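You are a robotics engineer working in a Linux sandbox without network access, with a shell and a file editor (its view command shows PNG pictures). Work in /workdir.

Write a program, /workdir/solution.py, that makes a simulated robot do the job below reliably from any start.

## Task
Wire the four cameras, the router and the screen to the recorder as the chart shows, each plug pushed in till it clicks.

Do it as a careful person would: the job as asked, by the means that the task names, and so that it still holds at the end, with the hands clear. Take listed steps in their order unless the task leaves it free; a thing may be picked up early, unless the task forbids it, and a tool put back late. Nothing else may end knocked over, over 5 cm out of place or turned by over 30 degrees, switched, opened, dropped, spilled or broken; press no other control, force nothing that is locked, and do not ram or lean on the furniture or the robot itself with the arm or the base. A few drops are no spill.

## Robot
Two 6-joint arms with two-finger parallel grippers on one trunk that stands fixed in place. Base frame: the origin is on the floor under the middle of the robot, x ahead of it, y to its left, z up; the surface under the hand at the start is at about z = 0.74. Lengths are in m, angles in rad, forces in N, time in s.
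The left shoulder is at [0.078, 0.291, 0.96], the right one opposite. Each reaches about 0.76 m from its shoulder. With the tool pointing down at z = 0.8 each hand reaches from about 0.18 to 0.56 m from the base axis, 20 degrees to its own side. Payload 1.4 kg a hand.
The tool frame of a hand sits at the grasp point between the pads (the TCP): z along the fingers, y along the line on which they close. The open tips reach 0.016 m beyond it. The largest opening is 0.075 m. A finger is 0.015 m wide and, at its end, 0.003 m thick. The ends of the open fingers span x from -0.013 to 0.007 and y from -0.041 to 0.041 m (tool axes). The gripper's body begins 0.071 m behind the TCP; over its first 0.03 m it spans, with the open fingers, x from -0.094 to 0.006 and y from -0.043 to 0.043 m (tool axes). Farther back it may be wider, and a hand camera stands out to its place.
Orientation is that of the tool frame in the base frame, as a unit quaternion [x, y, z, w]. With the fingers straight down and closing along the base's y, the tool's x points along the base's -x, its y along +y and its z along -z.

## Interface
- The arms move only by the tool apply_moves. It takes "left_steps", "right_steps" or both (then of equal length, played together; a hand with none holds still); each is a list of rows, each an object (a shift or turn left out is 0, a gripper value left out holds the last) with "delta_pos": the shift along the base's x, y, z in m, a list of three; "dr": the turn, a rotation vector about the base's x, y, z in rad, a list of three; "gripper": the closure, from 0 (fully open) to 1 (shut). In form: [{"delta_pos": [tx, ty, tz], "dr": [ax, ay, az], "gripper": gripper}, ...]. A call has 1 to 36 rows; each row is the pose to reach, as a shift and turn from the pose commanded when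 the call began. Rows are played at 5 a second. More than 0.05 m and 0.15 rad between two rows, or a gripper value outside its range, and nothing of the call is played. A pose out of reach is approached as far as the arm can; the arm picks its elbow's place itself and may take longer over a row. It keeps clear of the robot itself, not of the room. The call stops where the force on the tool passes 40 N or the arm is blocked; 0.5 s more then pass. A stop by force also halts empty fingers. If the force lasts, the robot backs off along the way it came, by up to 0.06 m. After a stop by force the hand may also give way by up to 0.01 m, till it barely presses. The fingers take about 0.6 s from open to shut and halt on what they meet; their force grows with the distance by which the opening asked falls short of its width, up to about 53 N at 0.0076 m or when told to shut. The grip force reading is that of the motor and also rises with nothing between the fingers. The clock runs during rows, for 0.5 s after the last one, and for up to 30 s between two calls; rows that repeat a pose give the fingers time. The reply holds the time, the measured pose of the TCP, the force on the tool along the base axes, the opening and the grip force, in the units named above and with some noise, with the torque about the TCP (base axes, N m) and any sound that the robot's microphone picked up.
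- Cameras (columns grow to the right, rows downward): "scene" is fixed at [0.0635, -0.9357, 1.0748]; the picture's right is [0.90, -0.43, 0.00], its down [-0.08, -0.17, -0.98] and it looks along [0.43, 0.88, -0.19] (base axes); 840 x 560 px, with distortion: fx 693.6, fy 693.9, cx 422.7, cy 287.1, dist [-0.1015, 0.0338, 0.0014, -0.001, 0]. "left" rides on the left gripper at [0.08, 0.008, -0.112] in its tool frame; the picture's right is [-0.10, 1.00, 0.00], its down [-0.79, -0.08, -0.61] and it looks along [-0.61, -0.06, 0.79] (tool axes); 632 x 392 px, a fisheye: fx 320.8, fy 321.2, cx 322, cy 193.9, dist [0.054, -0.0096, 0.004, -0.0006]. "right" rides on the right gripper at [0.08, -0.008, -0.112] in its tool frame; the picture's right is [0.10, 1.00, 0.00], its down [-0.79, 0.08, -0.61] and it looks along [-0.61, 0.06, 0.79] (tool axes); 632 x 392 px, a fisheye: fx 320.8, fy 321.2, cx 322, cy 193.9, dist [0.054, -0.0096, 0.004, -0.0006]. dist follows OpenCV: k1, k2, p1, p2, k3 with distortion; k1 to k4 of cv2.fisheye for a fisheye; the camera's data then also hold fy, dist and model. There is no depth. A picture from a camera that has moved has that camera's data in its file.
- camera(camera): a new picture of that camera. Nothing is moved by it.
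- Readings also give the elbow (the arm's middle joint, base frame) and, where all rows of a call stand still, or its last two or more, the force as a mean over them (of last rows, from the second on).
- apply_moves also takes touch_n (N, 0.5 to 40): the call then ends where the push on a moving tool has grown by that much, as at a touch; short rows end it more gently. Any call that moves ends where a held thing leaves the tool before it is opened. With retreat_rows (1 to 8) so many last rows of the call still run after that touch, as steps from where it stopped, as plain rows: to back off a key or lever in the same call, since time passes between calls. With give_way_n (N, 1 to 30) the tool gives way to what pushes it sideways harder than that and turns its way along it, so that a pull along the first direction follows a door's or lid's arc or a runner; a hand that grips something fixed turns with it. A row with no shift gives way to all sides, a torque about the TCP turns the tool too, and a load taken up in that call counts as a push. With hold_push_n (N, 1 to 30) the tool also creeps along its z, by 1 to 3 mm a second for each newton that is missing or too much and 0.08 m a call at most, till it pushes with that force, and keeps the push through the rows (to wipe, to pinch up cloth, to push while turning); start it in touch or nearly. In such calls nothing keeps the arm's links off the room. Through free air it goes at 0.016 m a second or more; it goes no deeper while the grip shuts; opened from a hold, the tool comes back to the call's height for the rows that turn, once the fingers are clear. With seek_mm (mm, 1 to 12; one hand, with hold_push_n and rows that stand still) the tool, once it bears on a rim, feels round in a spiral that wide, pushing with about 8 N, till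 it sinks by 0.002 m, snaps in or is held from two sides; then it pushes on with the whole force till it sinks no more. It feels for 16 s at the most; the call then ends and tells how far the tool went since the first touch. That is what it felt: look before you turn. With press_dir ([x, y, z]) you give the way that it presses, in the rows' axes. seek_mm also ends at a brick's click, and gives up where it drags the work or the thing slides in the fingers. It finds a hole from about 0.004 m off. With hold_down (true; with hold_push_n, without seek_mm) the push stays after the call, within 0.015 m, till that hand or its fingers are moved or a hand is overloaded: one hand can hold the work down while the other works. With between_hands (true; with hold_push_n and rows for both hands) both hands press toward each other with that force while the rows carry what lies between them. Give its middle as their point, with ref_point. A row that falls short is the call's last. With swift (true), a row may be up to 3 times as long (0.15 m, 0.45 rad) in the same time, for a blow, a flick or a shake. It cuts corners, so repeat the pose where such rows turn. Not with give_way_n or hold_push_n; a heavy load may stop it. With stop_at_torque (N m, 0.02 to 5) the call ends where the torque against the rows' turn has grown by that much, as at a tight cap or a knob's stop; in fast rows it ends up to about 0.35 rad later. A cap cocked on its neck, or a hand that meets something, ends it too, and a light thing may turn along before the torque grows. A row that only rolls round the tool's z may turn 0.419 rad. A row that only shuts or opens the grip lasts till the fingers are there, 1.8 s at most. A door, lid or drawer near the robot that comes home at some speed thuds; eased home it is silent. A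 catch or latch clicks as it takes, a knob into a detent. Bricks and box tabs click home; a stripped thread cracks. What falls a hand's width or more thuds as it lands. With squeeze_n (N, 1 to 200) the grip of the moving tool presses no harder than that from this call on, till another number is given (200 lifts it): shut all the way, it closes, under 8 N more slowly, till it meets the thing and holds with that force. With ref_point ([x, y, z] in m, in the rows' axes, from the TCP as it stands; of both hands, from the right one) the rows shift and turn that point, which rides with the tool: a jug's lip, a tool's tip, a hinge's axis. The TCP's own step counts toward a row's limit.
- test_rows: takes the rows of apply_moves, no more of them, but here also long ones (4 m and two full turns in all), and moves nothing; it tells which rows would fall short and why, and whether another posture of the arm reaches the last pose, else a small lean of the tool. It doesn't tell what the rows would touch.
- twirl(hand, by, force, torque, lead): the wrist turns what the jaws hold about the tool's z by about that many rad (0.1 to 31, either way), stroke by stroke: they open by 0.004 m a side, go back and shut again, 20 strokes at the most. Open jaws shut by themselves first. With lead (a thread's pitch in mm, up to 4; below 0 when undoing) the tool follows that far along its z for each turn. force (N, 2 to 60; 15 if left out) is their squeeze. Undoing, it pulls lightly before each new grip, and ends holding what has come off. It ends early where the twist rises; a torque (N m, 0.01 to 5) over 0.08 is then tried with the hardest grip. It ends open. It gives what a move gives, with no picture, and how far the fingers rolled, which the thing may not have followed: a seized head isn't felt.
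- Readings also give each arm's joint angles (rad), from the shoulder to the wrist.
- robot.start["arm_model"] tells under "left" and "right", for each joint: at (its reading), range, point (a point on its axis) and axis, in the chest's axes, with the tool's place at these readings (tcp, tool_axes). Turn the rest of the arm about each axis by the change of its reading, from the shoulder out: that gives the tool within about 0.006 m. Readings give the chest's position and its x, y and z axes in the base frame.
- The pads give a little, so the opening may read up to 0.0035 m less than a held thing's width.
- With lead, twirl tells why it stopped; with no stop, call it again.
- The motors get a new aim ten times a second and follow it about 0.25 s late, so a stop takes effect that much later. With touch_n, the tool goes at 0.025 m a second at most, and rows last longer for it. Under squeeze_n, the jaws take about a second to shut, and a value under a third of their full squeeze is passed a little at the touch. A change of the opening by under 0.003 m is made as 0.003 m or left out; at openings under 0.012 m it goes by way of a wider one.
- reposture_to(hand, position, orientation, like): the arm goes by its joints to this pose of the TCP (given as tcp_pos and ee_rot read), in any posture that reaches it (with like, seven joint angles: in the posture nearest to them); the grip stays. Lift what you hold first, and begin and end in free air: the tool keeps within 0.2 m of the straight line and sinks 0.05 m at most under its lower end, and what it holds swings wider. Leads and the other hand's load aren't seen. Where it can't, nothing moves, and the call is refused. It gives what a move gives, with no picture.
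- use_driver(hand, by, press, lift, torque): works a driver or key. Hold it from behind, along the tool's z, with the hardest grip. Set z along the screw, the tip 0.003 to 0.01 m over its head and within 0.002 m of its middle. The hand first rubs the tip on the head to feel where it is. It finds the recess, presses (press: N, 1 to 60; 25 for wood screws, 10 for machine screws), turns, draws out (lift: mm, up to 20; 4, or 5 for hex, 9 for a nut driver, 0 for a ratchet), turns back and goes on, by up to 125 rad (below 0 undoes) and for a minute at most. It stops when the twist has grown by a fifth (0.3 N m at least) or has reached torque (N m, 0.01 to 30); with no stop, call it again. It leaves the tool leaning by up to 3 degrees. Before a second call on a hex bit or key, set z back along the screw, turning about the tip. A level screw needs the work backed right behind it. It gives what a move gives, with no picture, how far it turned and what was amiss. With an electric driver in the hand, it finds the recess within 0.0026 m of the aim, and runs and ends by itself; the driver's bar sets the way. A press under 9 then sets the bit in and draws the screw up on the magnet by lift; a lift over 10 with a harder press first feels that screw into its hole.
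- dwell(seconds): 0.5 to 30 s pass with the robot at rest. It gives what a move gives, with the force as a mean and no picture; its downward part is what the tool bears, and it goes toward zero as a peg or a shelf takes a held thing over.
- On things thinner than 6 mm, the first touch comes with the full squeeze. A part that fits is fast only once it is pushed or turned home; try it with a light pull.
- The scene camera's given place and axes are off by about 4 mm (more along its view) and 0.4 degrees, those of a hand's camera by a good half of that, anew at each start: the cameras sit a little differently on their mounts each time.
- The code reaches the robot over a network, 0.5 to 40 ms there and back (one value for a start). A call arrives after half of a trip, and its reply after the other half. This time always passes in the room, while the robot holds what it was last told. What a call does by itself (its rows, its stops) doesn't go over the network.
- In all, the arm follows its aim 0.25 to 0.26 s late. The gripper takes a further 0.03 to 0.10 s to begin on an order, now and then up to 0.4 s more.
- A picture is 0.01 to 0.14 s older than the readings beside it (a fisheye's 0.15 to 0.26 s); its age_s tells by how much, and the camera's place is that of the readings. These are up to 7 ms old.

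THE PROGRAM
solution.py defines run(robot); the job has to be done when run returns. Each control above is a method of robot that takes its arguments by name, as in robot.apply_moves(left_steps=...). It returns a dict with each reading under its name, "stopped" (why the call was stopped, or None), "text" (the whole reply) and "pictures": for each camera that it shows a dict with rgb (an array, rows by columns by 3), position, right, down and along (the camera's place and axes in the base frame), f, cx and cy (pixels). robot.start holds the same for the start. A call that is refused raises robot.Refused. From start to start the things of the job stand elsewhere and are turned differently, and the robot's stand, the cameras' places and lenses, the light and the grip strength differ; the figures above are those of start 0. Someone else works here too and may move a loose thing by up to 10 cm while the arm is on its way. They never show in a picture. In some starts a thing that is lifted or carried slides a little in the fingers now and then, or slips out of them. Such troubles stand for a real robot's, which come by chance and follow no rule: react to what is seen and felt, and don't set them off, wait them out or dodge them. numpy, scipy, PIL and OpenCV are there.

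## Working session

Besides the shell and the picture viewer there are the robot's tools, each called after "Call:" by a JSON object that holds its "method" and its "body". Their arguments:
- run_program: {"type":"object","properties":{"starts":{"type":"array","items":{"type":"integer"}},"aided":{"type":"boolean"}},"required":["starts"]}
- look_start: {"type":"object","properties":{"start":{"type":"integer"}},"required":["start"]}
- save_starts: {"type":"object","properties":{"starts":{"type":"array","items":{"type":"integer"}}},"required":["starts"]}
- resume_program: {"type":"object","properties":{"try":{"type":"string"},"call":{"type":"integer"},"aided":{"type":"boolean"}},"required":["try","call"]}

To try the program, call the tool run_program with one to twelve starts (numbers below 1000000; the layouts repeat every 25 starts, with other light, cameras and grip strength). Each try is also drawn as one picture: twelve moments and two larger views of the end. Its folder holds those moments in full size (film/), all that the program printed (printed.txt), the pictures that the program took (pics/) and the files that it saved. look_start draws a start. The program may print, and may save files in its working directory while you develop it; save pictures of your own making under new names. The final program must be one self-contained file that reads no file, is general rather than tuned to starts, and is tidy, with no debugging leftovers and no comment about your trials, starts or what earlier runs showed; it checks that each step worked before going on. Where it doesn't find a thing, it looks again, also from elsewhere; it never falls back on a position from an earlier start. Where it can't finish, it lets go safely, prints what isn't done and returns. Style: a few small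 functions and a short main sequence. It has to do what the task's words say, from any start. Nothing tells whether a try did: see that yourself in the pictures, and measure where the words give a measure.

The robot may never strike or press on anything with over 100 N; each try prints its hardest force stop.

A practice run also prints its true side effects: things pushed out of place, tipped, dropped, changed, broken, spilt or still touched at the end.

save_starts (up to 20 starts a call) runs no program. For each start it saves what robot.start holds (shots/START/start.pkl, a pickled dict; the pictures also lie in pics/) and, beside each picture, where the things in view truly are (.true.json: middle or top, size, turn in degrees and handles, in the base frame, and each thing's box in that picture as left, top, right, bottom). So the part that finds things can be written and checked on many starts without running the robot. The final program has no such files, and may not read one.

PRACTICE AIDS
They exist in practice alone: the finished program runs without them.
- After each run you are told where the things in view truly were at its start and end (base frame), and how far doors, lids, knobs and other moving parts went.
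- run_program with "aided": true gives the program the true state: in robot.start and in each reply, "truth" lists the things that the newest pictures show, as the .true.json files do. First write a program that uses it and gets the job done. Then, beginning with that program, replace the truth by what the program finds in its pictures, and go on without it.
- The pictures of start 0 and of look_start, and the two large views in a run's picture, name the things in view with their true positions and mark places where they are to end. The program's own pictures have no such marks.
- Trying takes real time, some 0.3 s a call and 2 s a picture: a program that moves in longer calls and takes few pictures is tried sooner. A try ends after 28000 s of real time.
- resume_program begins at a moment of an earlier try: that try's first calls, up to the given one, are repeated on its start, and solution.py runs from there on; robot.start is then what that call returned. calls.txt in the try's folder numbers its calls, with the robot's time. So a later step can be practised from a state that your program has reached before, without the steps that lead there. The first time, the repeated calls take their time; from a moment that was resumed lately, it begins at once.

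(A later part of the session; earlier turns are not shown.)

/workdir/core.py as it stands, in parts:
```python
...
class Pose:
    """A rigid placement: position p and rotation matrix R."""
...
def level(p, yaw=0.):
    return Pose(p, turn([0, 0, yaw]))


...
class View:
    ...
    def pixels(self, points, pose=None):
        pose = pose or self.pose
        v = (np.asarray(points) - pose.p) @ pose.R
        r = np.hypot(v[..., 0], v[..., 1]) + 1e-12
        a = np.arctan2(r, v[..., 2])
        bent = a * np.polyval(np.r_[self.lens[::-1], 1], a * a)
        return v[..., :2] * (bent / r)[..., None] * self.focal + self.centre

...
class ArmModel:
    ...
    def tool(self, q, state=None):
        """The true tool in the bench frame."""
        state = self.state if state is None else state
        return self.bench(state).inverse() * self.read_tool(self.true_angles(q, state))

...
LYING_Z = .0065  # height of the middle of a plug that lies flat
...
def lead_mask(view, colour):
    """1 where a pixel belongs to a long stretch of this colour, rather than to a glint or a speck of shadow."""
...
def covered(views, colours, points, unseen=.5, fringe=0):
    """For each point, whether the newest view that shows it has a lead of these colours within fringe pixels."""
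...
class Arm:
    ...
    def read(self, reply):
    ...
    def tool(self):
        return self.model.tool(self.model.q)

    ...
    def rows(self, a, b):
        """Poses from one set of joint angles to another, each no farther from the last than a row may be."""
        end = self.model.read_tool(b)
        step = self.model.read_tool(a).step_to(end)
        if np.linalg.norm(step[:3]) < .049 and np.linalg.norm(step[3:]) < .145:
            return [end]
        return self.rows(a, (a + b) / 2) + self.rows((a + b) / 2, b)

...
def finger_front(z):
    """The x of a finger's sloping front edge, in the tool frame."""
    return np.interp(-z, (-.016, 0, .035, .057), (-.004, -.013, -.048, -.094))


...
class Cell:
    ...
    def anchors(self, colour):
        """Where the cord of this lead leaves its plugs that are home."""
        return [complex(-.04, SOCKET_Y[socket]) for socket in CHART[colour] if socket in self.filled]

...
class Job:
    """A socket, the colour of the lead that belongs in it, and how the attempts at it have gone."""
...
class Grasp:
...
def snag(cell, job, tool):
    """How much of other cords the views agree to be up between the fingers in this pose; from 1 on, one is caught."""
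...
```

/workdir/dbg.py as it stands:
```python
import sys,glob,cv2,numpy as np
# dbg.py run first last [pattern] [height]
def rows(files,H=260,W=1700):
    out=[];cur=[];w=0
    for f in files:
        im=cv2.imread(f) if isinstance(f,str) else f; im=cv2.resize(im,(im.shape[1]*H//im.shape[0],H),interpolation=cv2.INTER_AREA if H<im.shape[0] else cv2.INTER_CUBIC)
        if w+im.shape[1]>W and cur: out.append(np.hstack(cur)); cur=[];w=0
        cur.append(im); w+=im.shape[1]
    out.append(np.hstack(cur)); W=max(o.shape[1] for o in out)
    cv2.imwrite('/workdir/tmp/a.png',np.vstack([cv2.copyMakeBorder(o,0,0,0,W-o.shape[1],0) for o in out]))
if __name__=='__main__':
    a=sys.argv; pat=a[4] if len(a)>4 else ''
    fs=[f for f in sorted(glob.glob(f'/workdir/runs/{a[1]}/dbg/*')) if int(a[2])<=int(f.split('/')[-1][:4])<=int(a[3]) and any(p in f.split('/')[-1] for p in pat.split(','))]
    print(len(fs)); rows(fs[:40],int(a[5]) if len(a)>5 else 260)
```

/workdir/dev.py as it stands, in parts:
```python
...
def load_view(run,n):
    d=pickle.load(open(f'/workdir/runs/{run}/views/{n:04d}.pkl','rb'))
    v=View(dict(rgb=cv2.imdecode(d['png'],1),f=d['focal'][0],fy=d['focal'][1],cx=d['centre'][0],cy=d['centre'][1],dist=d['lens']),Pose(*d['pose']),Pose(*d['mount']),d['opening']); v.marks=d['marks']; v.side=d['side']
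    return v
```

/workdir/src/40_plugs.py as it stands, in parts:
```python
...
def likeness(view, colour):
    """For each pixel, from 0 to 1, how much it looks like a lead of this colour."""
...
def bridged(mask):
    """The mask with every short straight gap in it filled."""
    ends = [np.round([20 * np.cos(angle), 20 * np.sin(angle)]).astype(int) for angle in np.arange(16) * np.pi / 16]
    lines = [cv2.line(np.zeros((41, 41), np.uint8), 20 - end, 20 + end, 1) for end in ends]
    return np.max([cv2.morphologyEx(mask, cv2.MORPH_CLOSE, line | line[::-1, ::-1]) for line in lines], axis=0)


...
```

```bash
cd /workdir && head -c 5000 runs/054_start228/out.txt; echo; sed -n 520,565p core.py; sed -n 1270,1475p core.py
```

```text
[  15  373.4] devices left True [  -0.8   -0.1    7.    47.9   -4.9    9.9  534.3 -192.4  739.6]
[  24  388.8] devices right True [ -14.8    4.2   15.1  -25.9  -21.6  -44.8  552.5 -195.5  736.5]
[  24  388.8] spot blue marks 13 []
[  24  388.8] spot blue marks 15 ['[-225.    85.     6.4] -104 q0.70']
[  24  388.8] spot blue marks 10 []
[  24  388.8] spot blue marks 12 []
[  24  388.8] spot blue marks 17 ['[-224.9   85.2    6.4] -104 q0.79', '[-265.1   97.1    6.5] -88 q0.68']
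[  24  388.8] spot blue marks 8 []
[  24  388.8] spot yellow marks 13 ['[-125.3  -54.1    6.3] 90 q0.80', '[-165.4  -54.4    6.3] 91 q0.75']
[  24  388.8] spot yellow marks 15 ['[-124.9  -54.5    6.3] 93 q0.83', '[-164.9  -54.5    6.2] 92 q0.81']
[  24  388.8] spot yellow marks 10 []
[  24  388.8] spot yellow marks 12 ['[-125.6  -53.5    6.1] 90 q0.92', '[-165.8  -53.9    6.3] 90 q0.84']
[  24  388.8] spot yellow marks 17 ['[-164.9  -53.7    6.1] 91 q0.89', '[-125.   -54.1    6.2] 92 q0.86']
[  24  388.8] spot yellow marks 8 []
[  24  388.8] spot green marks 13 ['[-313.  -116.5    6.4] 93 q0.55']
[  24  388.8] spot green marks 15 ['[-212.7 -117.7    6.5] 85 q0.74']
[  24  388.8] spot green marks 10 []
[  24  388.8] spot green marks 12 []
[  24  388.8] spot green marks 17 ['[-212.7 -118.     6.4] 84 q0.84']
[  24  388.8] spot green marks 8 []
[  24  388.8] spot red marks 13 ['[-139.9   61.9    6.4] -74 q0.87', '[-174.9   45.3    6.4] -79 q0.80']
[  24  388.8] spot red marks 15 ['[-139.8   62.7    6.3] -75 q0.93', '[-174.9   46.1    6.3] -80 q0.92']
[  24  388.8] spot red marks 10 []
[  24  388.8] spot red marks 12 ['[-140.7   62.4    6.4] -75 q0.82', '[-175.6   45.7    6.4] -80 q0.80']
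[  24  388.8] spot red marks 17 ['[-175.    46.7    6.3] -80 q0.88', '[-140.    63.5    6.3] -73 q0.87']
[  24  388.8] spot red marks 8 []
[  24  388.8] spot white marks 13 []
[  24  388.8] spot white marks 15 []
[  24  388.8] spot white marks 10 []
[  24  388.8] spot white marks 12 []
[  24  388.8] spot white marks 17 []
[  24  388.8] spot white marks 8 []
[  24  388.8] spot black marks 13 []
[  24  388.8] spot black marks 15 []
[  24  388.8] spot black marks 10 []
[  24  388.8] spot black marks 12 []
[  24  388.8] spot black marks 17 []
[  24  388.8] spot black marks 8 []
[  24  388.8] astray {'yellow', 'red'}
[  24  388.8] leads {'blue': '-225,85', 'yellow': '-145,-54', 'green': '-213,-118', 'red': '-158,54', 'white': '-250,0', 'black': '-250,0'}
[  24  388.8] lag [array([  0., -14.,  16.,   6.,   2.,  -7.]), array([ -3., -10.,  -5.,  13.,   1.,  -8.])]
[  24  388.8] ===== 0 ('green', 'PORCH') {} resume at 24
[  26  394.9] spot green marks 16 ['[-212.6 -117.5    6.3] 84 q0.89']
[  28  396.9] spot green marks 6 ['[-212.6 -117.8    6.4] 85 q0.90']
[  30  399.1] spot green marks 7 ['[-212.3 -116.7    6.5] 84 q0.90']
[  32  401.0] spot green marks 2 ['[-213.4 -116.5    6.4] 85 q0.88']
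[  32  401.0] grasp r at [-213. -118.] 85 q0.90 D 0 t0.76  l0 w0 o24 leeway 0.18 room 0.127 hazard 1.1
[  34  406.3] spot green marks 9 ['[-213.7 -117.4    6.4] 85 q0.88']
[  34  406.3] grasp r at [-214. -117.] 85 q0.88 D -4 t0.76  l0 w0 o28 leeway 0.16 room 0.128 hazard 7.8
[  36  410.2] refined [-213.6 -116.9    5.9] ypr[85.   4.1 -1.9] 0.82 marks 9
[  38  413.9]    off [ -1. -29. -29.  54. -15.   1.] [-1.6, -2.8, 12.8] tcp [-211.  -128.8   25.4]
[  39  415.2] shut 0.0149 51.4 pad [-3.5 -0.  10.7] tilt 0.76 tipz 7.0
   [#41 t=417.5] {'stopped': 'stopped in row 1 (right hand): the force on the tool passed its limit at 40 N (the readings are from after the stop); the commanded pose is now the measured one'}
[  41  417.5]    off [-126.  148.    3.  -38. -204. -167.] [-0.8, 0.2, -0.2] tcp [-211.7 -130.2   58.1]
[  41  417.5] setback the hand is caught
green lead to PORCH: the hand is caught
[  43  420.6] let go 14.9 [-209.7 -131.1   93.6]
[  45  425.3] spot green marks 16 ['[-206.  -121.2    6.2] 77 q0.90']
[  47  427.3] spot green marks 7 ['[-206.2 -122.1    6.3] 77 q0.88']
[  49  429.4] spot green marks 7 ['[-206.  -120.5    6.6] 78 q0.95']
[  51  431.4] spot green marks 2 ['[-206.7 -120.2    6.4] 78 q0.94']
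[  53  434.2] spot green marks 13 ['[-205.9 -121.3    6.5] 78 q0.76']
[  53  434.2] grasp r at [-206. -120.] 78 q0.95 IND -62 t0.25  l0 w0 o42 leeway 0.53 room 0.116 hazard 2.2
[  55  440.9] spot green marks 3 ['[-206.7 -120.4    6.3] 78 q0.92']
[  55  440.9] grasp r at [-207. -120.] 78 q0.92 IND -62 t0.25  l0 w0 o42 leeway 0.48 room 0.122 hazard 0.0
[  57  446.8] down [-1.   0.1  2.2] tipz 0.1 [-0.3, 0.1, 4.7] gap 115
[  58  448.1] shut 0.0024 56.7 pad [-63.    0.8  -0.8] tilt 0.25 tipz 0.3
[  58  448.1] pinch True 0.0024 z 6
[  59  450.5] way down [-134.4  -13.4   20.1] 52 room 16
[  64  458.0] way down [-135.6  -24.2   20.1] 34 room 12
[  70  468.3] let go 22.3 [-132.7  -24.4   54.9]
[  70  468.3] laid [-77.8  11.8  43.3] ypr[34.3  0.6 -0.5]
[  72  471.3] spot green marks 13 ['[-74.3 -35.4   6.5] -23 q0.65']
[  74  473.4] spot green marks 13 ['[-73.  -32.3   6.3] -23 q
        r, g, b = np.moveaxis(view.shades - wood, 2, 0)
        tint = wood[0] - wood[2]
        margins = {"blue": lambda: [(b - r - tint - .35) / .3, (b - g - .6 * tint - .1) / .2],
                   "green": lambda: [(g - r - .4 * tint - .2) / .25, (g - b + .6 * tint - .2) / .2],
                   "red": lambda: [(r - g - .5) / .3],
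                   "yellow": lambda: [(g - b - .38) / .3, 1.8 - abs(r - g - .05) / .2, (g + 1) / .3],
                   "white": lambda: [(paleness(r, g, b) - .28) / .25, (b + .4) / .2, (r + .7) / .2, (.3 - r + g) / .1],
                   "black": lambda: [(-r - .9) / .4, (-g - .8) / .4, (-b - .55) / .4, 2 - abs(r - g + .3 * tint) / .2]}
        view.likenesses[colour] = np.clip(.5 + np.min(margins[colour](), axis=0), 0, 1).astype(np.float32)
    return view.likenesses[colour]


def bridged(mask):
    """The mask with every short straight gap in it filled."""
    ends = [np.round([20 * np.cos(angle), 20 * np.sin(angle)]).astype(int) for angle in np.arange(16) * np.pi / 16]
    lines = [cv2.line(np.zeros((41, 41), np.uint8), 20 - end, 20 + end, 1) for end in ends]
    return np.max([cv2.morphologyEx(mask, cv2.MORPH_CLOSE, line | line[::-1, ::-1]) for line in lines], axis=0)


def lead_mask(view, colour):
    """1 where a pixel belongs to a long stretch of this colour, rather than to a glint or a speck of shadow."""
    if colour not in view.leads:
        mask, grey = (likeness(view, colour) * view.clear > .4).astype(np.uint8), colour in ("white", "black")
        cool = grey * (likeness(view, "blue") + likeness(view, "green"))
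        rim = cv2.dilate(cool, np.ones((5, 5))) >= .7  # it looks grey, so it counts only where a cord runs on across it
        mask = cv2.morphologyEx(mask & ~rim, cv2.MORPH_OPEN, np.ones((2, 2)))
        _, labels, boxes, _ = cv2.connectedComponentsWithStats(mask)
        mask &= (np.hypot(*boxes[:, 2:4].T) > (35 if grey else 10))[labels]
        if grey:
            mask |= bridged(mask) & rim & (cool < .7)
        view.leads[colour] = mask.astype(np.float32)
    return view.leads[colour]


def covered(views, colours, points, unseen=.5, fringe=0):
    """For each point, whether the newest view that shows it has a lead of these colours within fringe pixels."""
    result = np.full(np.shape(points)[:-1], unseen)
    for view in views:
        pixels = view.pixels(points)
        shown = (sample(view.clear, pixels) > .5) & (np.linalg.norm(points - view.pose.p, axis=-1) < .45)
        masks = [cv2.dilate(lead_mask(view, colour), None, iterations=fringe) for colour in colours]
        result = np.where(shown, np.max([sample(mask, pixels) for mask in masks], axis=0), result)
    return result


def find_edges(view, colour, pose, reach):
    place: Pose = Pose()  # where the fingers shut, in the plug's frame
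    behind: float = 0.    # how far along the cord that is; zero on the plug's body
    direct: bool = False  # whether the plug can go on to its socket without being laid down
    lean: float = 0.      # roll and yaw of the hand against the lying plug, to keep off the devices;
    twist: float = 0.     # the plug comes round to the fingers as they shut

    @property
    def grip(self):
        return grip_on(self.yaw, self.tilt)

    @property
    def part(self):
        return "cord" if self.behind else "body"

    @property
    def trails(self):
        """Whether the plug is too far along the cord to be lifted, so that it can only be dragged."""
        return self.behind > .2

    @property
    def height(self):
        """How high the hand has to be for the plug to hang free."""
        return max(.025, .8 * self.behind)

    def tool(self, plug, above=0., ahead=0.):
        """The tool at the lying plug, or this far back along its way in and forward along the lead."""
        leaning = plug * self.place * level((ahead, 0, 0), self.twist) * Pose(R=turn([self.lean, 0, 0]))
        tool, up = leaning * self.grip, leaning.R[:, 2]
        sunk = max(0, -tool(hand_points(round(self.opening, 3)))[:, 2].min())
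        return tool.shifted(*(above + sunk / up[2]) * up)


def hazard(cell, job, place, width, opening):
    """How much lies where the fingertips would come down, and of other leads that they would catch between them."""
    along, across = np.linspace(-.008, .008, 9), np.arange(width / 2 + .004, opening / 2 + .006, .0015)
    beside = place([(x, side * y, .0035 - place.p[2]) for x in along for y in across for side in (-1, 1)])
    hanging = np.linspace(0, np.interp(place.p[0], (-.14, -.05), (.003, .03)) * bool(cell.filled), 3)
    swept = np.linspace(-.6, .6, 15) * opening if width < .01 else (-width / 3, 0, width / 3)
    between = place(list(product(1.4 * along, swept, .4 * width + hanging)))
    return .08 * covered(cell.views, CHART, beside).sum() \
        + min(9, .62 * covered(cell.views, job.other_colours, between).sum())


def snag(cell, job, tool):
    """How much of other cords the views agree to be up between the fingers in this pose; from 1 on, one is caught."""
    gap = tool([(x, y, z) for z in np.arange(-.04, .016, .002) for x in np.arange(finger_front(z) - .003, .006, .002)
                for y in (-.004, 0, .004)])
    gap, caught = gap[abs(gap[:, 2] - .024) < .013], 0
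    for colour in filter(cell.anchors, job.other_colours):
        seen = np.array([covered([view], [colour], gap, np.nan, fringe=1) for view in cell.views[-7:]])
        caught += np.sum((seen > .05).sum(axis=0) > 1 + 2 * (seen <= .05).sum(axis=0))
    return caught / 9


def places_to_grip(cell, job, sighting):
    """Cost, opening, place and distance behind the plug for grips on its body, and on its cord to pull it clear."""
    body = 2 * job.shape.half[1]
    places = [(2 + 15 * length + 40 * excess(length, .2) + 60 * (.042 - opening)
               + min(4, 2 * snag(cell, job, sighting.lying * place * grip_on(0, .25)))
               + 100 * cell.overhang((sighting.lying * place).spot), place, length, .007, opening)
              for place, length in cord_places(cell.views, job.colour, sighting) for opening in (.042, .022)]
    if sighting.quality:
        places += [((along / .008) ** 2 + 40 * (.018 - gap), Pose((along, 0, 0)), 0, body, body + gap)
                   for along in (0, -.004, .004, -.009, .009) for gap in (.018, .012, .008)]
    return [(cost + hazard(cell, job, sighting.lying * place, width, opening), opening, place, length)
            for cost, place, length, width, opening in places]


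def grasps(cell, job, sighting):
    """Ways to take the plug, with their costs."""
    whims = job.whims()
    leans = dict(body=(0, -.15, .15, -.35, .35), cord=(0,))
    twists = dict(body=(0, -.15, .15, -.3, .3), cord=(0, -.5, .5))
    stances = {part: [(4 * abs(lean) + 2 * abs(twist) + .5 * next(whims), lean, twist)
                      for lean, twist in product(leans[part], twists[part])] for part in twists}
    able = [arm for arm in cell.arms if reaches_socket(cell, arm, job)]
    for cost, opening, place, length in places_to_grip(cell, job, sighting):
        cost += next(whims)
        for arm, yaw, tilt in product([job.hand] if job.hand else cell.arms, (0, np.pi), TILTS):
            plain = Grasp(arm, opening, yaw, tilt, place, length)
            ready = can_plug_in(cell, arm, place * plain.grip, job, .004)
            plain.direct = ready or (arm in able and nose_is_free(place.shifted(.002, 0, -.003) * plain.grip))
            effort = 2 * abs(tilt - .7) if ready else (3 if plain.direct else 5) + 2 * abs(tilt - .25) + yaw / 4
            effort += 10 * job.in_vain.count(plain.part) + .3 * (arm is not cell.busy)
            effort += 60 * plain.trails * excess(abs((sighting.lying * place).spot - arm.shoulder), .4)
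            for awkward, lean, twist in stances[plain.part]:
                wider = opening + .01 * abs(twist)
                yield cost + effort + awkward, replace(plain, opening=wider, lean=lean, twist=twist)


def best_grasp(cell, job, sighting):
    """The plainest way to take the plug for which there is room and reach, or None."""
    plug, best, least, hopeless = sighting.lying, None, np.inf, set()
    for cost, grasp in sorted(grasps(cell, job, sighting), key=lambda pair: pair[0]):
        arm = grasp.arm
        kind = arm, grasp.yaw, grasp.tilt, grasp.lean, grasp.twist, round(grasp.behind / .03)
        if cost > least or kind in hopeless:
            continue
        room = min(cell.clearance(grasp.tool(plug, above), grasp.opening) for above in (0, .03, .06))
        leeway = arm.leeway_above(grasp.tool(plug)) if room > .003 else 1
        cost += 8 * excess(.2, leeway) + 100 * excess(.007, room)
        if room < -.008 or leeway < .06:
            hopeless.add(kind)
        elif room > .003 and cost < least:
            best, least = grasp, cost
    return best


def onto_lead(cell, job, sighting, grasp):
    """The sighting, moved so that the grasp meets the lead; a raised cord seems to shift from view to view."""
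    shifts = lead_spots(cell, [job.colour]) - (sighting.lying * grasp.place).spot
    shift = min(shifts[abs(shifts) < .03], key=abs, default=0j)
    moved = replace(sighting, pose=sighting.pose.shifted(shift.real, shift.imag))
    return moved if cell.clearance(grasp.tool(moved.lying), grasp.opening) > .003 else sighting


def look_closely(cell, job, sighting):
    """See the plug again from right above it; returns that sighting and the way to take the plug."""
    grasp = best_grasp(cell, job, sighting)
    if grasp is None:
        sighting = cord_end(cell, job)
        grasp = best_grasp(cell, job, sighting)
    if grasp is None:
        raise Setback("no hand can get at the plug")
    plug = sighting.lying
    above = tool_pose((*(plug * grasp.place).p[:2], .09), tool_yaw(grasp.tool(plug)), .25)
    if not any(cell.look_from(grasp.arm, pose, .06) for pose in (above, grasp.tool(plug))):
        raise Setback("the way to the plug is barred")
    again = [s for s in spot_plugs(cell.views[-1], job.colour, plug.p) if abs(s.pose.spot - plug.spot) < .018]
    closer = (again + [sighting])[0]
    better = best_grasp(cell, job, closer)
    return (closer, better) if better else (onto_lead(cell, job, sighting, grasp), grasp)


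def look_last(view, job, sighting):
    """From just above the plug, see that it is still there; returns its pose, tipped if its cord lifts its rear."""
    plug = sighting.lying
    spine = view.pixels(plug([(x, 0, 0) for x in np.linspace(-.012, .012, 9)]))
    if sample(likeness(view, job.colour), spine).mean() < .2:
        raise Setback("the plug is not where it was seen")
    fit, found = fit_plug([sighting.view, view], job.colour, plug, (.004, .004, .002, .04, .1, .1), (5, 3, 2))
    pitch = np.clip(-fit.R[2, 0] - .05, 0, .12)
    return level(fit.p, fit.heading) * Pose(R=turn([0, pitch, 0])) if found > .45 else plug


def set_down(grasp, plug):
    """Lower the hand round the plug till the fingertips just touch the table."""
    arm, plug = grasp.arm, plug.shifted(z=-.003)
    goal = replace(grasp, opening=.008 if grasp.behind else grasp.opening).tool(plug, -.001)
    arm.move(grasp.tool(plug, .012), goal, stride=.005, free=False)
    miss = goal.p - arm.tool.p
    if np.linalg.norm(miss) > .002:
        arm.move(goal.shifted(*np.clip(miss, -.003, .003)), free=False)


def pinch_cord(arm):
    """Tell whether the shut fingers hold a cord; they meet under one that arches off the table, so try higher too."""
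    for _ in range(2):
        if arm.opening < .001:
            arm.set_fingers(.016)
            arm.move(arm.tool.shifted(z=.015))
            arm.set_fingers(0)
    return arm.holds_cord


def take(cell, job, sighting):
    """Shut the fingers on the plug or its cord."""
    cell.last_seen[job.colour] = sighting.pose.spot
    sighting, grasp = look_closely(cell, job, sighting)
    arm, plug = grasp.arm, sighting.lying
    job.in_vain += (grasp.part,)
    if not cell.travel(arm, grasp.tool(plug, .06), grasp.tool(plug, .025), opening=grasp.opening):
        raise Setback("the way to the plug is barred")
    if grasp.part == "body":
        cell.views.append(arm.look())
        plug = look_last(cell.views[-1], job, sighting)
        if snag(cell, job, grasp.tool(plug)) > 1.3 ** job.attempts:
            raise Setback("another cord runs over the plug")
    set_down(grasp, plug)
    between = Pose(arm.tool.inverse()(plug(grasp.place.p)) * (1, 0, 1), grasp.grip.R.T)
    arm.set_fingers(0)
    held = Held(job, grasp, plug, between * grasp.place.inverse())
    if not (held.gripped() if grasp.part == "body" else pinch_cord(arm)):
        raise Setback("the fingers did not close on the lead alone")
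    return held


def lift(cell, held):
    """Raise a plug off the table; by its cord, it is first drawn back from under what lies on it."""
    grasp, plug = held.grasp, held.taken_from
    pulls = (.05 if grasp.trails else np.clip(grasp.height, .05, .1), .05) if grasp.part == "cord" else ()
    ways = [[grasp.tool(plug, above, -pull) for above in (.012, .04)] for pull in pulls]
    free = [way for way in ways if all(cell.clearance(tool, .01) > .005 for tool in way)]
    held.arm.move(*(free[0] if free else [grasp.tool(plug, .04)]), stride=.015)
    if held.taut():
        raise Setback("a cord holds the plug down")


class Held:
    """A plug between the fingers, and where it sits there."""

    def __init__(self, job, grasp, taken_from, in_tool):
        self.job, self.grasp, self.taken_from = job, grasp, taken_from
        self.arm, self.shape, self.views = grasp.arm, job.shape, []
        self.retreat = grasp.tool(taken_from, .01)
        self.sits_at(in_tool)
```

```bash
cd /workdir && cat > t70.py <<'EOF'
from dev import *
from dbg import rows
cell,_=pickle.load(open('runs/054_start228/state_24.pkl','rb')); job=Job('green','PORCH')
print('filled',cell.filled,'others',job.other_colours,[ (c,cell.anchors(c)) for c in job.other_colours])
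V=[load_view('054_start228',n) for n in (26,28,30,32,34,36)]
cell.views=V
plug=level((-.2136,-.1169,LYING_Z),np.radians(85)); tool=Grasp(None,.028,0,.76,Pose((-.004,0,0))).tool(plug)
print('snag',snag(cell,job,tool))
gap = tool([(x, y, z) for z in np.arange(-.04, .016, .002) for x in np.arange(finger_front(z) - .003, .006, .002) for y in (-.004, 0, .004)])
gap=gap[abs(gap[:,2]-.024)<.013]; ims=[]
seen = np.array([covered([view], ['black'], gap, np.nan,fringe=1) for view in V]); print(len(gap),(seen>.05).sum(1),(seen<=.05).sum(1))
for v in V:
    im=v.rgb[:,:,::-1].copy(); im[lead_mask(v,'black')>0]=(255,0,255)
    px=v.pixels(gap); cv2.polylines(im,[cv2.convexHull(px.astype(np.int32))],True,(255,255,0)); c=np.clip(px.mean(0).astype(int),(110,70),(522,322))
    ims.append(im[c[1]-70:c[1]+70,c[0]-110:c[0]+110][::-1,::-1])
rows(ims,330)
EOF
python3 t70.py; grep -n "def rows" -A12 dbg.py; grep -n "def anchors" -A8 core.py; cat tracer.py | head -120
```

```text
filled {'SCREEN', 'MONITOR', 'ROUTER', 'NET'} others {'white', 'yellow', 'black', 'blue', 'red'} [('white', [(-0.04+0.2019j), (-0.04+0.115j)]), ('yellow', []), ('black', [(-0.04-0.2077j), (-0.04-0.1149j)]), ('blue', []), ('red', [])]
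snag 0.0
552 [ 38   0 109   0 107 108] [514 552 443 552 445 444]
3:def rows(files,H=260,W=1700):
4-    out=[];cur=[];w=0
5-    for f in files:
6-        im=cv2.imread(f) if isinstance(f,str) else f; im=cv2.resize(im,(im.shape[1]*H//im.shape[0],H),interpolation=cv2.INTER_AREA if H<im.shape[0] else cv2.INTER_CUBIC)
7-        if w+im.shape[1]>W and cur: out.append(np.hstack(cur)); cur=[];w=0
8-        cur.append(im); w+=im.shape[1]
9-    out.append(np.hstack(cur)); W=max(o.shape[1] for o in out)
10-    cv2.imwrite('/workdir/tmp/a.png',np.vstack([cv2.copyMakeBorder(o,0,0,0,W-o.shape[1],0) for o in out]))
11-if __name__=='__main__':
12-    a=sys.argv; pat=a[4] if len(a)>4 else ''
13-    fs=[f for f in sorted(glob.glob(f'/workdir/runs/{a[1]}/dbg/*')) if int(a[2])<=int(f.split('/')[-1][:4])<=int(a[3]) and any(p in f.split('/')[-1] for p in pat.split(','))]
14-    print(len(fs)); rows(fs[:40],int(a[5]) if len(a)>5 else 260)
1078:    def anchors(self, colour):
1079-        """Where the cord of this lead leaves its plugs that are home."""
1080-        return [complex(-.04, SOCKET_Y[socket]) for socket in CHART[colour] if socket in self.filled]
1081-
1082-    def clearance(self, tool, opening):
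1083-        """The least distance from the hand to the devices and to the plugs in them."""
1084-        plugs = [((-.042, SOCKET_Y[name] - .01, .038), (0, SOCKET_Y[name] + .01, .052)) for name in self.filled]
1085-        boxes = np.array(FIXTURES + plugs)
1086-        points = tool(hand_points(round(opening, 3)))[:, None]
"""Development tracing: wraps functions of core, logs, saves overlays and resume states."""
import sys,os,pickle,time,functools,json
from dev import *
import core
LIMIT=float(open('/workdir/tmp/limit').read()); R=[None]; LAST=[None]; CELL=[None]
def log(*a): print(f'[{R[0].n+R[0].n0:4d} {R[0].t:6.1f}]',*a)
def snap(tag,view,items,box=None,scale=1):
    os.makedirs('dbg',exist_ok=True); im=overlay(view,items,scale,box); cv2.putText(im,f'{R[0].n+R[0].n0} {tag}',(3,14),0,.5,(0,255,0),1)
    cv2.imwrite(f'dbg/{R[0].n+R[0].n0:04d}_{tag}.jpg',im,[1,92])
def after(owner,name):
    def deco(g):
        f=getattr(owner,name,None)
        if f is None: return
        @functools.wraps(f)
        def w(*a,**k):
            r=f(*a,**k)
            try: g(r,*a,**k)
            except Exception as e: print('trace error',name,repr(e))
            return r
        setattr(owner,name,w)
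    return deco
exec(open('/workdir/hooks.py').read())
def save(cell,i):
    cell.views=[]
    for a in cell.arms: a.robot=None; a.reply={k:v for k,v in a.reply.items() if k!='pictures'}
    pickle.dump((cell,i),open(f'state_{R[0].moved+R[0].n0}.pkl','wb'))
    for a in cell.arms: a.robot=R[0]
def main(robot,body=None):
    global LIMIT
    sys.stdout=open('out.txt','w',buffering=1); robot=R[0]=Logged(robot); robot.n0=0; t0=time.time()
    f=core.connect; g=core.check_seats; count=[0]; skip=set()
    core.PATIENCE=LIMIT
    def connect(cell,job):
        if robot.t>LIMIT or job.socket in cell.filled: return True
        CELL[0]=cell; save(cell,count[0]); log('=====',count[0],(job.colour,job.socket),{},'resume at',robot.moved+robot.n0); count[0]+=1; return f(cell,job)
    core.connect=connect
    h=core.bring_across
    def across(cell,job):
        if robot.t>LIMIT: return
        CELL[0]=cell; save(cell,count[0]); log('=====',count[0],(job.colour,'ACROSS'),{},'resume at',robot.moved+robot.n0); count[0]+=1; return h(cell,job)
    core.bring_across=across
    core.check_seats=lambda cell,jobs: robot.t>LIMIT or g(cell,jobs)
    if robot.start['t']>1 and os.path.exists('/workdir/tmp/cold'):
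        robot.start=dict(robot.start,pictures={c:robot.camera(camera=c)['pictures'][c] for c in ('left','right')})
        cell=CELL[0]=core.Cell(robot); LIMIT=core.PATIENCE=robot.start['t']+float(open('/workdir/tmp/span').read())
        for a in cell.arms:
            P=a.model.read_tool(a.motors).shifted(-.05,0,.05)
            try: r=robot.reposture_to(hand=a.side,position=P.p.tolist(),orientation=Rotation.from_matrix(P.R).as_quat().tolist())
            except Exception as e: print('reposture',e); continue
            q=np.array(r[a.side+'_joint angles'])[JOINTS]
            for _ in range(5):
                e,J=slopes(lambda q:P.step_to(a.model.read_tool(q)),q); q=q-np.linalg.solve(J,e)
            a.aim=q; a.read(r)
        for a in cell.arms: a.move(parked(a))
        all(core.find_devices(cell,a) for a in cell.arms); core.note_leads(cell); log('lag',[(a.lag*1000).round() for a in cell.arms])
        exec(open('/workdir/tmp/cold').read(),dict(vars(core),cell=cell,log=log,scene=scene,snap=snap,core=core))
    elif not {'left','right'}<=set(robot.start.get('pictures',{})):
        p=sorted(open('/workdir/tmp/resume').read().split(),key=lambda f:abs(max(a.clock for a in pickle.load(open(f,'rb'))[0].arms)-robot.start['t'])); LIMIT=core.PATIENCE=robot.start['t']+float(open('/workdir/tmp/span').read()); cell,i=pickle.load(open(p[0],'rb')); robot.n0=int(p[0].split('_')[-1][:-4]); count[0]=i
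        cell.sightings=[]
        for a in cell.arms: a.robot=robot; a.read(robot.start)
        (body or core.wire)(cell)
    else: core.run(robot)
    log('END real %.0f cpu %.0f'%(time.time()-t0,time.process_time()),'missing',set(SOCKET_Y)-CELL[0].filled if CELL[0] else '?')
```

View /workdir/tmp/a.png

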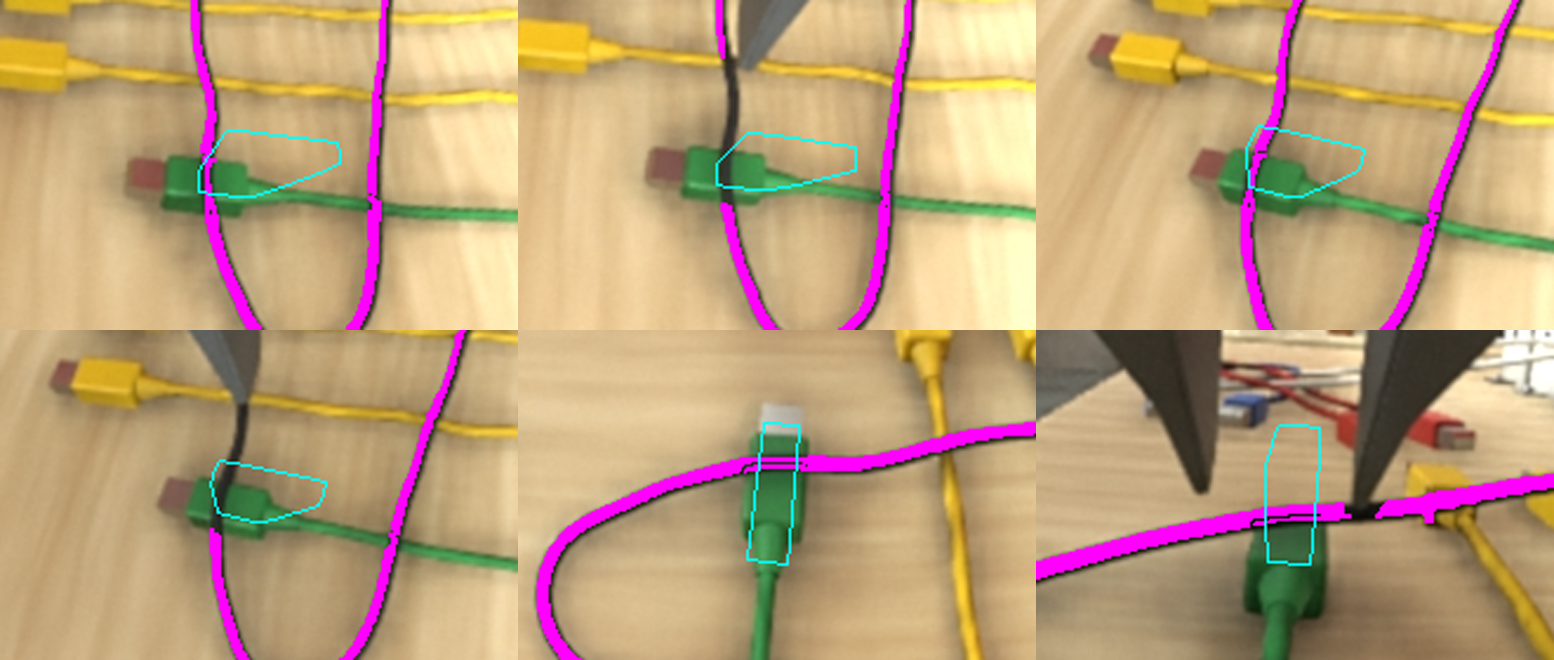

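```bash
cd /workdir && for f in t66 t68 t69 t64 t63; do echo "--- $f"; cat $f.py; done; grep -n "def lead_mask" -r src; nproc
```

```text
--- t66
from dev import *
from dbg import rows
G=sum([pickle.load(open(f'tmp/snags{k}.pkl','rb')) for k in (0,1)],[])
items=[('053_start228',n,'black',np.array((-.214,-.117,.01))) for n in (28,34)]
for run,n in (('034_start149',301),('034_start140',1057),('030_start118',636),('034_start147',661),('034_start145',568),('036_start174',363),('037_start186',272)):
    g=[g for g in G if g['run']==run and g['n']==n][0]; items.append((run,g['views'][-1],'black' if g['col']=='green' else 'white',g['place'][0]))
items+=[('052_start232',285,'white',np.array((-.183,.147,.01))),('052_start228',196,'black',np.array((-.213,-.118,.01))),('052_start232',350,'white',np.array((-.225,.136,.01)))]
def bridged(mask):
    out=mask
    for a in np.arange(0,np.pi,np.pi/16):
        d=np.round(20*np.array([np.cos(a),np.sin(a)])).astype(int); k=cv2.line(np.zeros((41,41),np.uint8),20-d,20+d,1)
        out=out|cv2.morphologyEx(mask,cv2.MORPH_CLOSE,k|k[::-1,::-1])
    return out
ims=[]
for run,n,col,p in items:
    v=load_view(run,n); m=lead_mask(v,col).astype(np.uint8); raw=likeness(v,col)*v.clear>.4; bg=likeness(v,'blue')+likeness(v,'green'); rim=cv2.dilate(bg,np.ones((5,5)))>=.7
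    t=time.time(); b=(bridged(m)>0)&rim; t=time.time()-t
    im=v.rgb[:,:,::-1].copy(); im[raw]=(0,255,255); im[b]=(0,0,255); im[b&(bg<.7)]=(255,255,0); im[m>0]=(255,0,255)
    c=np.clip(v.pixels(p).astype(int),(50,50),(582,342)); s=np.s_[c[1]-50:c[1]+50,c[0]-50:c[0]+50]
    ims.append(cv2.resize(np.hstack([im[s],v.rgb[s][:,:,::-1]])[::-1,::-1],None,fx=2.8,fy=2.8,interpolation=cv2.INTER_NEAREST))
rows(ims,280); print(t)
--- t68
from dev import *
part=int(sys.argv[1]); G=[g for g in pickle.load(open(f'tmp/snags{part}.pkl','rb')) if g['hover']]
def extra(run,views,hover,col,x,y,h,al,filled,out):
    T=Grasp(None,.028,0,.76,Pose((al,0,0))).tool(level((x,y,LYING_Z),np.radians(h)))
    return dict(run=run,n=hover,views=views,hover=hover,col=col,tool=(T.p,T.R),filled=set(filled),out=[out],shut='')
if part: G+=[extra('053_start228',[26,28,30,32,34],36,'green',-.2136,-.117,85,-.004,['NET','SCREEN'],'holds'),extra('052_start228',[194,196],198,'green',-.213,-.118,86,0,['NET','SCREEN'],'holds'),extra('052_start232',[279,281,283,285],287,'blue',-.183,.147,-86,-.004,['NET','SCREEN','3'],'meh')]
grid=np.array([(x, y, z) for z in np.arange(-.04, .016, .002) for x in np.arange(finger_front(z) - .005, .006, .002) for y in np.linspace(-.012, .012, 7)])
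out=[]
for g in G:
    P=Pose(*g['tool'])(grid); k=abs(P[:,2]-.024)<.013; P=P[k]; D=[]
    V=[load_view(g['run'],n) for n in g['views'][-6:]+[g['hover']] if os.path.exists(f"runs/{g['run']}/views/{n:04d}.pkl")]
    for c in CHART:
        if c==g['col'] or not set(CHART[c])&g['filled']: continue
        d=[]
        for v in V[::-1]:
            px=v.pixels(P); r=np.linalg.norm(P-v.pose.p,axis=1); dist=cv2.distanceTransform((lead_mask(v,c)==0).astype(np.uint8),cv2.DIST_C,3)
            d.append(np.where((sample(v.clear,px)>.5)&(r<.45),np.minimum(sample(dist,px),99),np.nan))
            if len(d)==2 and not (np.array(d)<5).any(): break
        else: D.append(np.array(d[::-1],np.float16))
    out.append(dict(run=g['run'],n=g['n'],out=g['out'],T=grid[k].astype('f'),D=D))
pickle.dump(out,open(f'tmp/dist{part}.pkl','wb'))
--- t69
from dev import *
G=sum([pickle.load(open(f'tmp/dist{k}.pkl','rb')) for k in (0,1)],[])
def cls(g): 
    o=(g['out'] or ['?'])[0]
    return 'bad' if 'holds' in o or 'caught' in o or 'laid where' in o else 'ok' if o=='ok' else 'meh'
K=np.array([cls(g) for g in G])
def cnt(g,tol,half,m,w):
    x,y,z=g['T'].T; k=(x>finger_front(z)-m-1e-5)&(abs(y)<half+1e-5)
    return sum((((d<tol).sum(0)>1+w*(d>=tol).sum(0))&k).sum() for d in g['D'])/(1+2*round(half/.004))
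for tol,half,m,w in product((.95,2,3),(.004,.012),(.001,.003),(2,9)):
    c=np.array([cnt(g,tol,half,m,w) for g in G]); th=min(c[-3:-1])*.8
    print(tol,half,m,w,c[-3:],*[f"{t:.1f}:"+'/'.join(str(((K==k)&(c>t)).sum()) for k in('bad','meh','ok')) for t in (th,2,3,5,8)])
--- t64
from dev import *
from types import SimpleNamespace as NS
G=pickle.load(open(f'tmp/snags{sys.argv[1]}.pkl','rb')); T=0
for g in G:
    x,y,z=Pose(*g['tool']).inverse()(g['cloud']).T
    if np.sum((x<.01)&(x>finger_front(z)-.004)&(abs(y)<.01))<3: continue
    V=[load_view(g['run'],n) for n in g['views'][-6:]+([g['hover']] if g['hover'] else [])]
    cell=NS(views=V,anchors=lambda c:set(CHART[c])&g['filled']); j=Job(g['col'],'1')
    snag(cell,j,Pose(*g['tool'])); t=time.time(); s=snag(cell,j,Pose(*g['tool'])); T=max(T,time.time()-t)
    if s>.4: print('body' if g['hover'] else 'cord','%4.1f'%s,g['run'],g['n'],g['col'],g['shut'][5:11],[o[-12:] for o in g['out']])
print('time',T)
--- t63
from dev import *
G=sum([pickle.load(open(f'tmp/snags{k}.pkl','rb')) for k in (0,1)],[])
def cnt(g,top,half,m=.002):
    P=g['cloud']; P=P[P[:,2]<top]; x,y,z=Pose(*g['tool']).inverse()(P).T
    return int(np.sum((x<.006+m)&(x>finger_front(z)-m)&(abs(y)<half)))
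def cls(g): 
    o=(g['out'] or ['?'])[0]
    return 'bad' if 'holds' in o or 'caught' in o or 'laid where' in o else 'ok' if o in('ok','HAULED') or (o=='laid' and not g['hover']) else 'meh'
from collections import Counter
for name,S in (('body',[g for g in G if g['hover']]),('cord',[g for g in G if not g['hover']])):
    print(name,Counter(map(cls,S)))
    for top in (.031,.037,.045):
      for m in (0,.003):
        print(top,m,*[f"{th}:"+'/'.join(str(sum(cls(g)==k and cnt(g,top,.008,m)>th for g in S)) for k in('bad','meh','ok')) for th in (5,10,20,30,50,80,120)])
src/40_plugs.py:95:def lead_mask(view, colour):
2
```

```bash
cd /workdir && python3 t69.py | sed -n '9,12p' && python3 - <<'EOF'
import re
p='/workdir/src/40_plugs.py'; s=open(p).read()
old=s[s.index('def lead_mask'):s.index('def covered')]
new='''def stretches(mask, length):
    """The parts of the mask that are longer than so many pixels."""
    _, labels, boxes, _ = cv2.connectedComponentsWithStats(mask)
    return mask & (np.hypot(*boxes[:, 2:4].T) > length)[labels]


def lead_mask(view, colour):
    """1 where a pixel belongs to a long stretch of this colour, rather than to a glint or a speck of shadow."""
    if colour not in view.leads:
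        mask, grey = (likeness(view, colour) * view.clear > .4).astype(np.uint8), colour in ("white", "black")
        cool = grey * (likeness(view, "blue") + likeness(view, "green"))
        rim = cv2.dilate(cool, np.ones((5, 5))) >= .7  # it looks grey, so it counts only where a cord runs on across it
        mask = stretches(cv2.morphologyEx(mask & ~rim, cv2.MORPH_OPEN, np.ones((2, 2))), 10)
        if grey:
            mask = stretches(mask | (bridged(mask) & rim & (cool < .7)), 35)
        view.leads[colour] = mask.astype(np.float32)
    return view.leads[colour]


'''
open(p,'w').write(s.replace(old,new))
EOF
sh build.sh; python3 t70.py
python3 - <<'EOF'
import pickle,numpy as np,re
G=sum([pickle.load(open(f'/workdir/tmp/snags{k}.pkl','rb')) for k in (0,1)],[])
def cls(g): 
    o=(g['out'] or ['?'])[0]
    return 'bad' if 'holds' in o or 'caught' in o or 'laid where' in o else 'ok' if o=='ok' else 'meh'
G=[g for g in G if g['hover'] and 'tipz' in g['shut']]
z=np.array([float(g['shut'].split('tipz')[1].split()[0]) for g in G]); K=np.array([cls(g) for g in G])
for t in (-9,1,2,2.5,3,3.5,4,5,6): print(t,[int(((K==k)&(z>t)).sum()) for k in ('bad','meh','ok')])
EOF
cp tmp/dist0.pkl tmp/dist0_old.pkl; cp tmp/dist1.pkl tmp/dist1_old.pkl
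time (python3 t68.py 0 & python3 t68.py 1; wait); python3 t69.py
```

```text
2 0.004 0.001 2 [ 3.   5.  10.3] 2.4:18/7/8 2.0:18/7/8 3.0:17/7/7 5.0:14/6/5 8.0:13/3/5
2 0.004 0.001 9 [0.  5.  5.3] 0.0:19/9/14 2.0:15/5/5 3.0:15/5/5 5.0:12/4/4 8.0:11/1/4
2 0.004 0.003 2 [ 5.3  5.  16.3] 4.0:18/6/8 2.0:18/7/8 3.0:18/7/8 5.0:16/6/6 8.0:13/4/5
2 0.004 0.003 9 [0.  5.  8.3] 0.0:19/9/14 2.0:15/5/5 3.0:15/5/5 5.0:13/4/5 8.0:11/3/4
filled {'SCREEN', 'NET', 'ROUTER', 'MONITOR'} others {'red', 'black', 'yellow', 'blue', 'white'} [('red', []), ('black', [(-0.04-0.2077j), (-0.04-0.1149j)]), ('yellow', []), ('blue', []), ('white', [(-0.04+0.2019j), (-0.04+0.115j)])]
snag 2.5555555555555554
552 [ 38  41 109 108 107 108] [514 511 443 444 445 444]
-9 [25, 84, 472]
1 [10, 36, 167]
2 [3, 31, 83]
2.5 [3, 29, 58]
3 [3, 28, 47]
3.5 [3, 25, 40]
4 [2, 25, 31]
5 [2, 24, 19]
6 [2, 21, 18]
0.95 0.004 0.001 2 [2.  3.  6.7] 1.6:18/5/7 2.0:16/5/6 3.0:14/4/6 5.0:11/2/5 8.0:8/1/4
0.95 0.004 0.001 9 [1.  3.  2.7] 0.8:16/4/7 2.0:13/3/5 3.0:10/2/4 5.0:7/1/3 8.0:4/1/2
0.95 0.004 0.003 2 [ 4.   3.  11.7] 2.4:17/5/6 2.0:17/5/7 3.0:15/4/6 5.0:12/3/5 8.0:8/2/4
0.95 0.004 0.003 9 [2.  3.  5.7] 1.6:15/3/7 2.0:14/3/6 3.0:11/3/4 5.0:8/3/3 8.0:4/1/2
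0.95 0.012 0.001 2 [2.9 3.3 6.7] 2.3:19/11/20 2.0:19/11/20 3.0:18/8/20 5.0:15/6/15 8.0:8/4/12
0.95 0.012 0.001 9 [1.4 3.3 3.6] 1.1:19/12/25 2.0:14/10/17 3.0:13/6/15 5.0:8/3/12 8.0:5/3/10
0.95 0.012 0.003 2 [4.9 3.3 9.9] 2.6:19/11/20 2.0:19/11/22 3.0:19/10/20 5.0:15/6/16 8.0:9/5/13
0.95 0.012 0.003 9 [2.6 3.3 5.1] 2.1:16/10/19 2.0:16/10/19 3.0:13/8/15 5.0:9/4/12 8.0:5/3/11
2 0.004 0.001 2 [ 5.   5.7 12. ] 4.0:18/6/7 2.0:18/7/9 3.0:18/7/8 5.0:16/6/6 8.0:13/4/5
2 0.004 0.001 9 [2.7 5.7 5.7] 2.1:17/5/7 2.0:17/5/7 3.0:16/5/7 5.0:13/4/6 8.0:11/2/4
2 0.004 0.003 2 [ 8.3  5.7 18.7] 4.5:18/6/8 2.0:18/7/9 3.0:18/7/9 5.0:18/6/7 8.0:14/4/5
2 0.004 0.003 9 [5.  5.7 9.7] 4.0:15/4/7 2.0:17/5/7 3.0:17/5/7 5.0:14/4/7 8.0:11/3/4
2 0.012 0.001 2 [ 5.4  6.7 12.1] 4.3:19/12/20 2.0:20/14/29 3.0:20/13/23 5.0:19/12/20 8.0:17/8/17
2 0.012 0.001 9 [3.6 6.7 6.9] 2.9:20/11/23 2.0:20/12/27 3.0:20/11/22 5.0:16/11/17 8.0:13/6/14
2 0.012 0.003 2 [ 9.1  6.7 17.7] 5.4:19/12/20 2.0:21/15/32 3.0:20/13/25 5.0:19/12/20 8.0:18/8/17
2 0.012 0.003 9 [5.6 6.7 9.7] 4.5:18/11/20 2.0:21/13/30 3.0:20/11/24 5.0:17/11/17 8.0:13/7/14
3 0.004 0.001 2 [ 7.7 10.3 16.7] 6.1:17/7/9 2.0:20/8/16 3.0:18/8/13 5.0:18/8/10 8.0:16/6/7
3 0.004 0.001 9 [ 4.  10.3 10. ] 3.2:18/6/10 2.0:20/6/12 3.0:18/6/10 5.0:17/6/7 8.0:13/4/6
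3 0.004 0.003 2 [12.  10.3 24.3] 8.3:17/6/9 2.0:20/10/18 3.0:19/9/14 5.0:18/8/10 8.0:17/6/9
3 0.004 0.003 9 [ 7.  10.3 14.7] 5.6:18/6/7 2.0:20/8/13 3.0:19/7/11 5.0:18/6/7 8.0:13/4/7
3 0.012 0.001 2 [ 8.9 11.4 17.4] 7.1:19/13/21 2.0:22/15/43 3.0:20/15/35 5.0:20/13/23 8.0:19/12/20
3 0.012 0.001 9 [ 5.  11.4 10.6] 4.0:20/12/25 2.0:22/14/40 3.0:20/14/34 5.0:19/12/22 8.0:15/10/19
3 0.012 0.003 2 [13.9 11.4 24. ] 9.1:19/12/20 2.0:22/17/45 3.0:22/15/39 5.0:20/13/25 8.0:19/13/21
3 0.012 0.003 9 [ 8.3 11.4 14.9] 6.6:18/11/20 2.0:22/15/43 3.0:22/14/37 5.0:20/12/24 8.0:17/11/20
real	1m28.398s
user	2m40.883s
sys	0m6.314s
```

View /workdir/tmp/a.png

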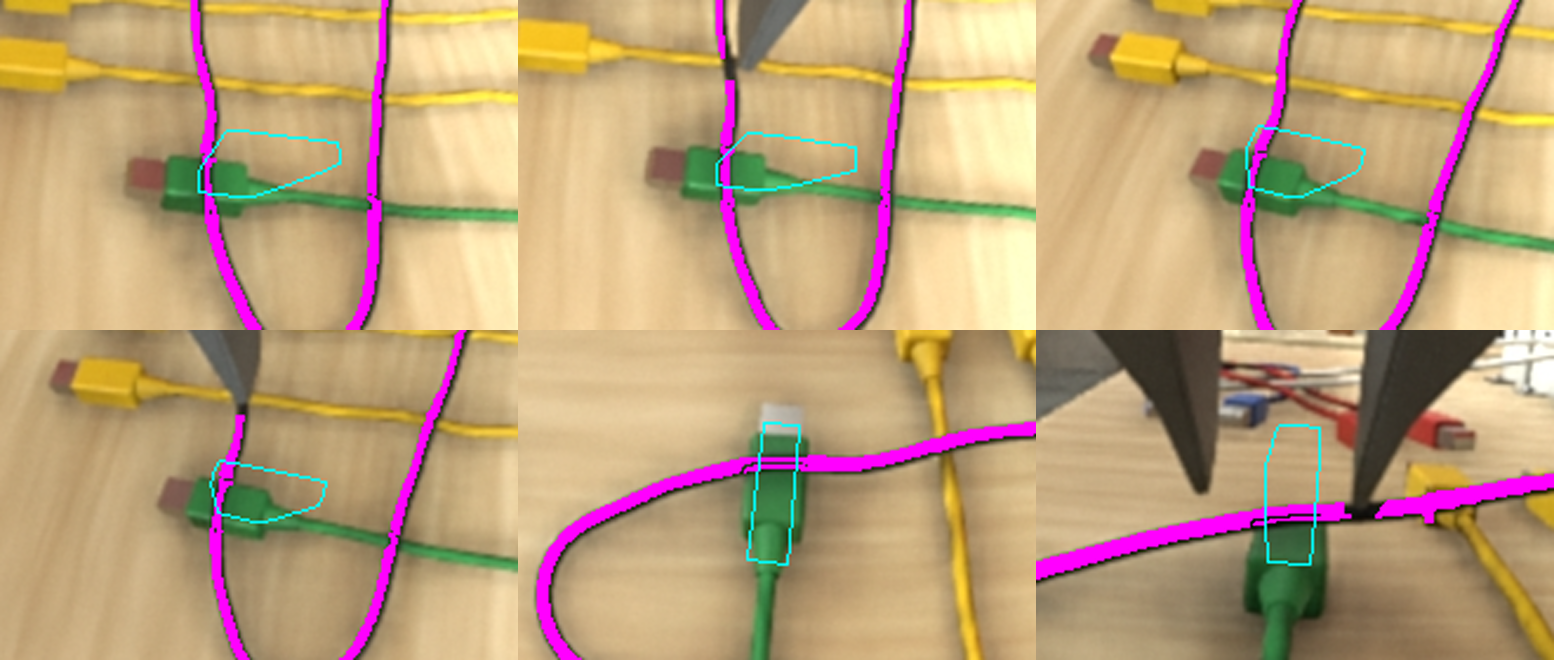

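```bash
cd /workdir && grep -n "attempts" core.py; ls runs | sed 's/.*start//' | sort -n | uniq | tail -40 | tr '\n' ' '; echo; timeout 400 python3 smoke.py -l 2>&1 | tail -15; awk 'length>120' core.py | wc -l; grep -n "open(\|import " core.py
```

```text
1136:    """A socket, the colour of the lead that belongs in it, and how the attempts at it have gone."""
1139:    attempts: int = 0
1143:    in_vain: tuple = ()    # the parts, body or cord, that the last attempts gripped in vain
1165:        chance, spread = np.random.default_rng(self.attempts), np.clip(.25 * (self.attempts - 1), 0, 1)
1210:        if sum(s.quality > .7 for s in sightings) >= wanted or (sightings and len(cell.views) > 3 + job.attempts):
1219:    if not sightings and not any(map(job.seen_empty, cell.views)) and job.attempts % 2:
1450:        if snag(cell, job, grasp.tool(plug)) > 1.3 ** job.attempts:
1600:    roll = held.on_edge() * (-1.) ** held.job.attempts
1960:PATIENCE = 5000  # seconds after which no more attempts are begun
1994:        job.attempts += 1
2008:    """Work at a socket for a few attempts; tell whether its plug is home without a lead having been moved."""
195 197 198 199 200 201 202 203 204 205 206 207 208 209 210 211 212 213 214 215 216 217 218 219 220 222 223 225 226 228 229 230 231 232 234 237 239 242 244 246 
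smoke ok
0
7:from collections import Counter
8:from dataclasses import dataclass, replace
9:from functools import cached_property, lru_cache
10:from itertools import combinations, pairwise, product
12:import cv2
13:import numpy as np
14:from scipy.ndimage import maximum_filter1d
15:from scipy.spatial import cKDTree
16:from scipy.spatial.transform import Rotation
```

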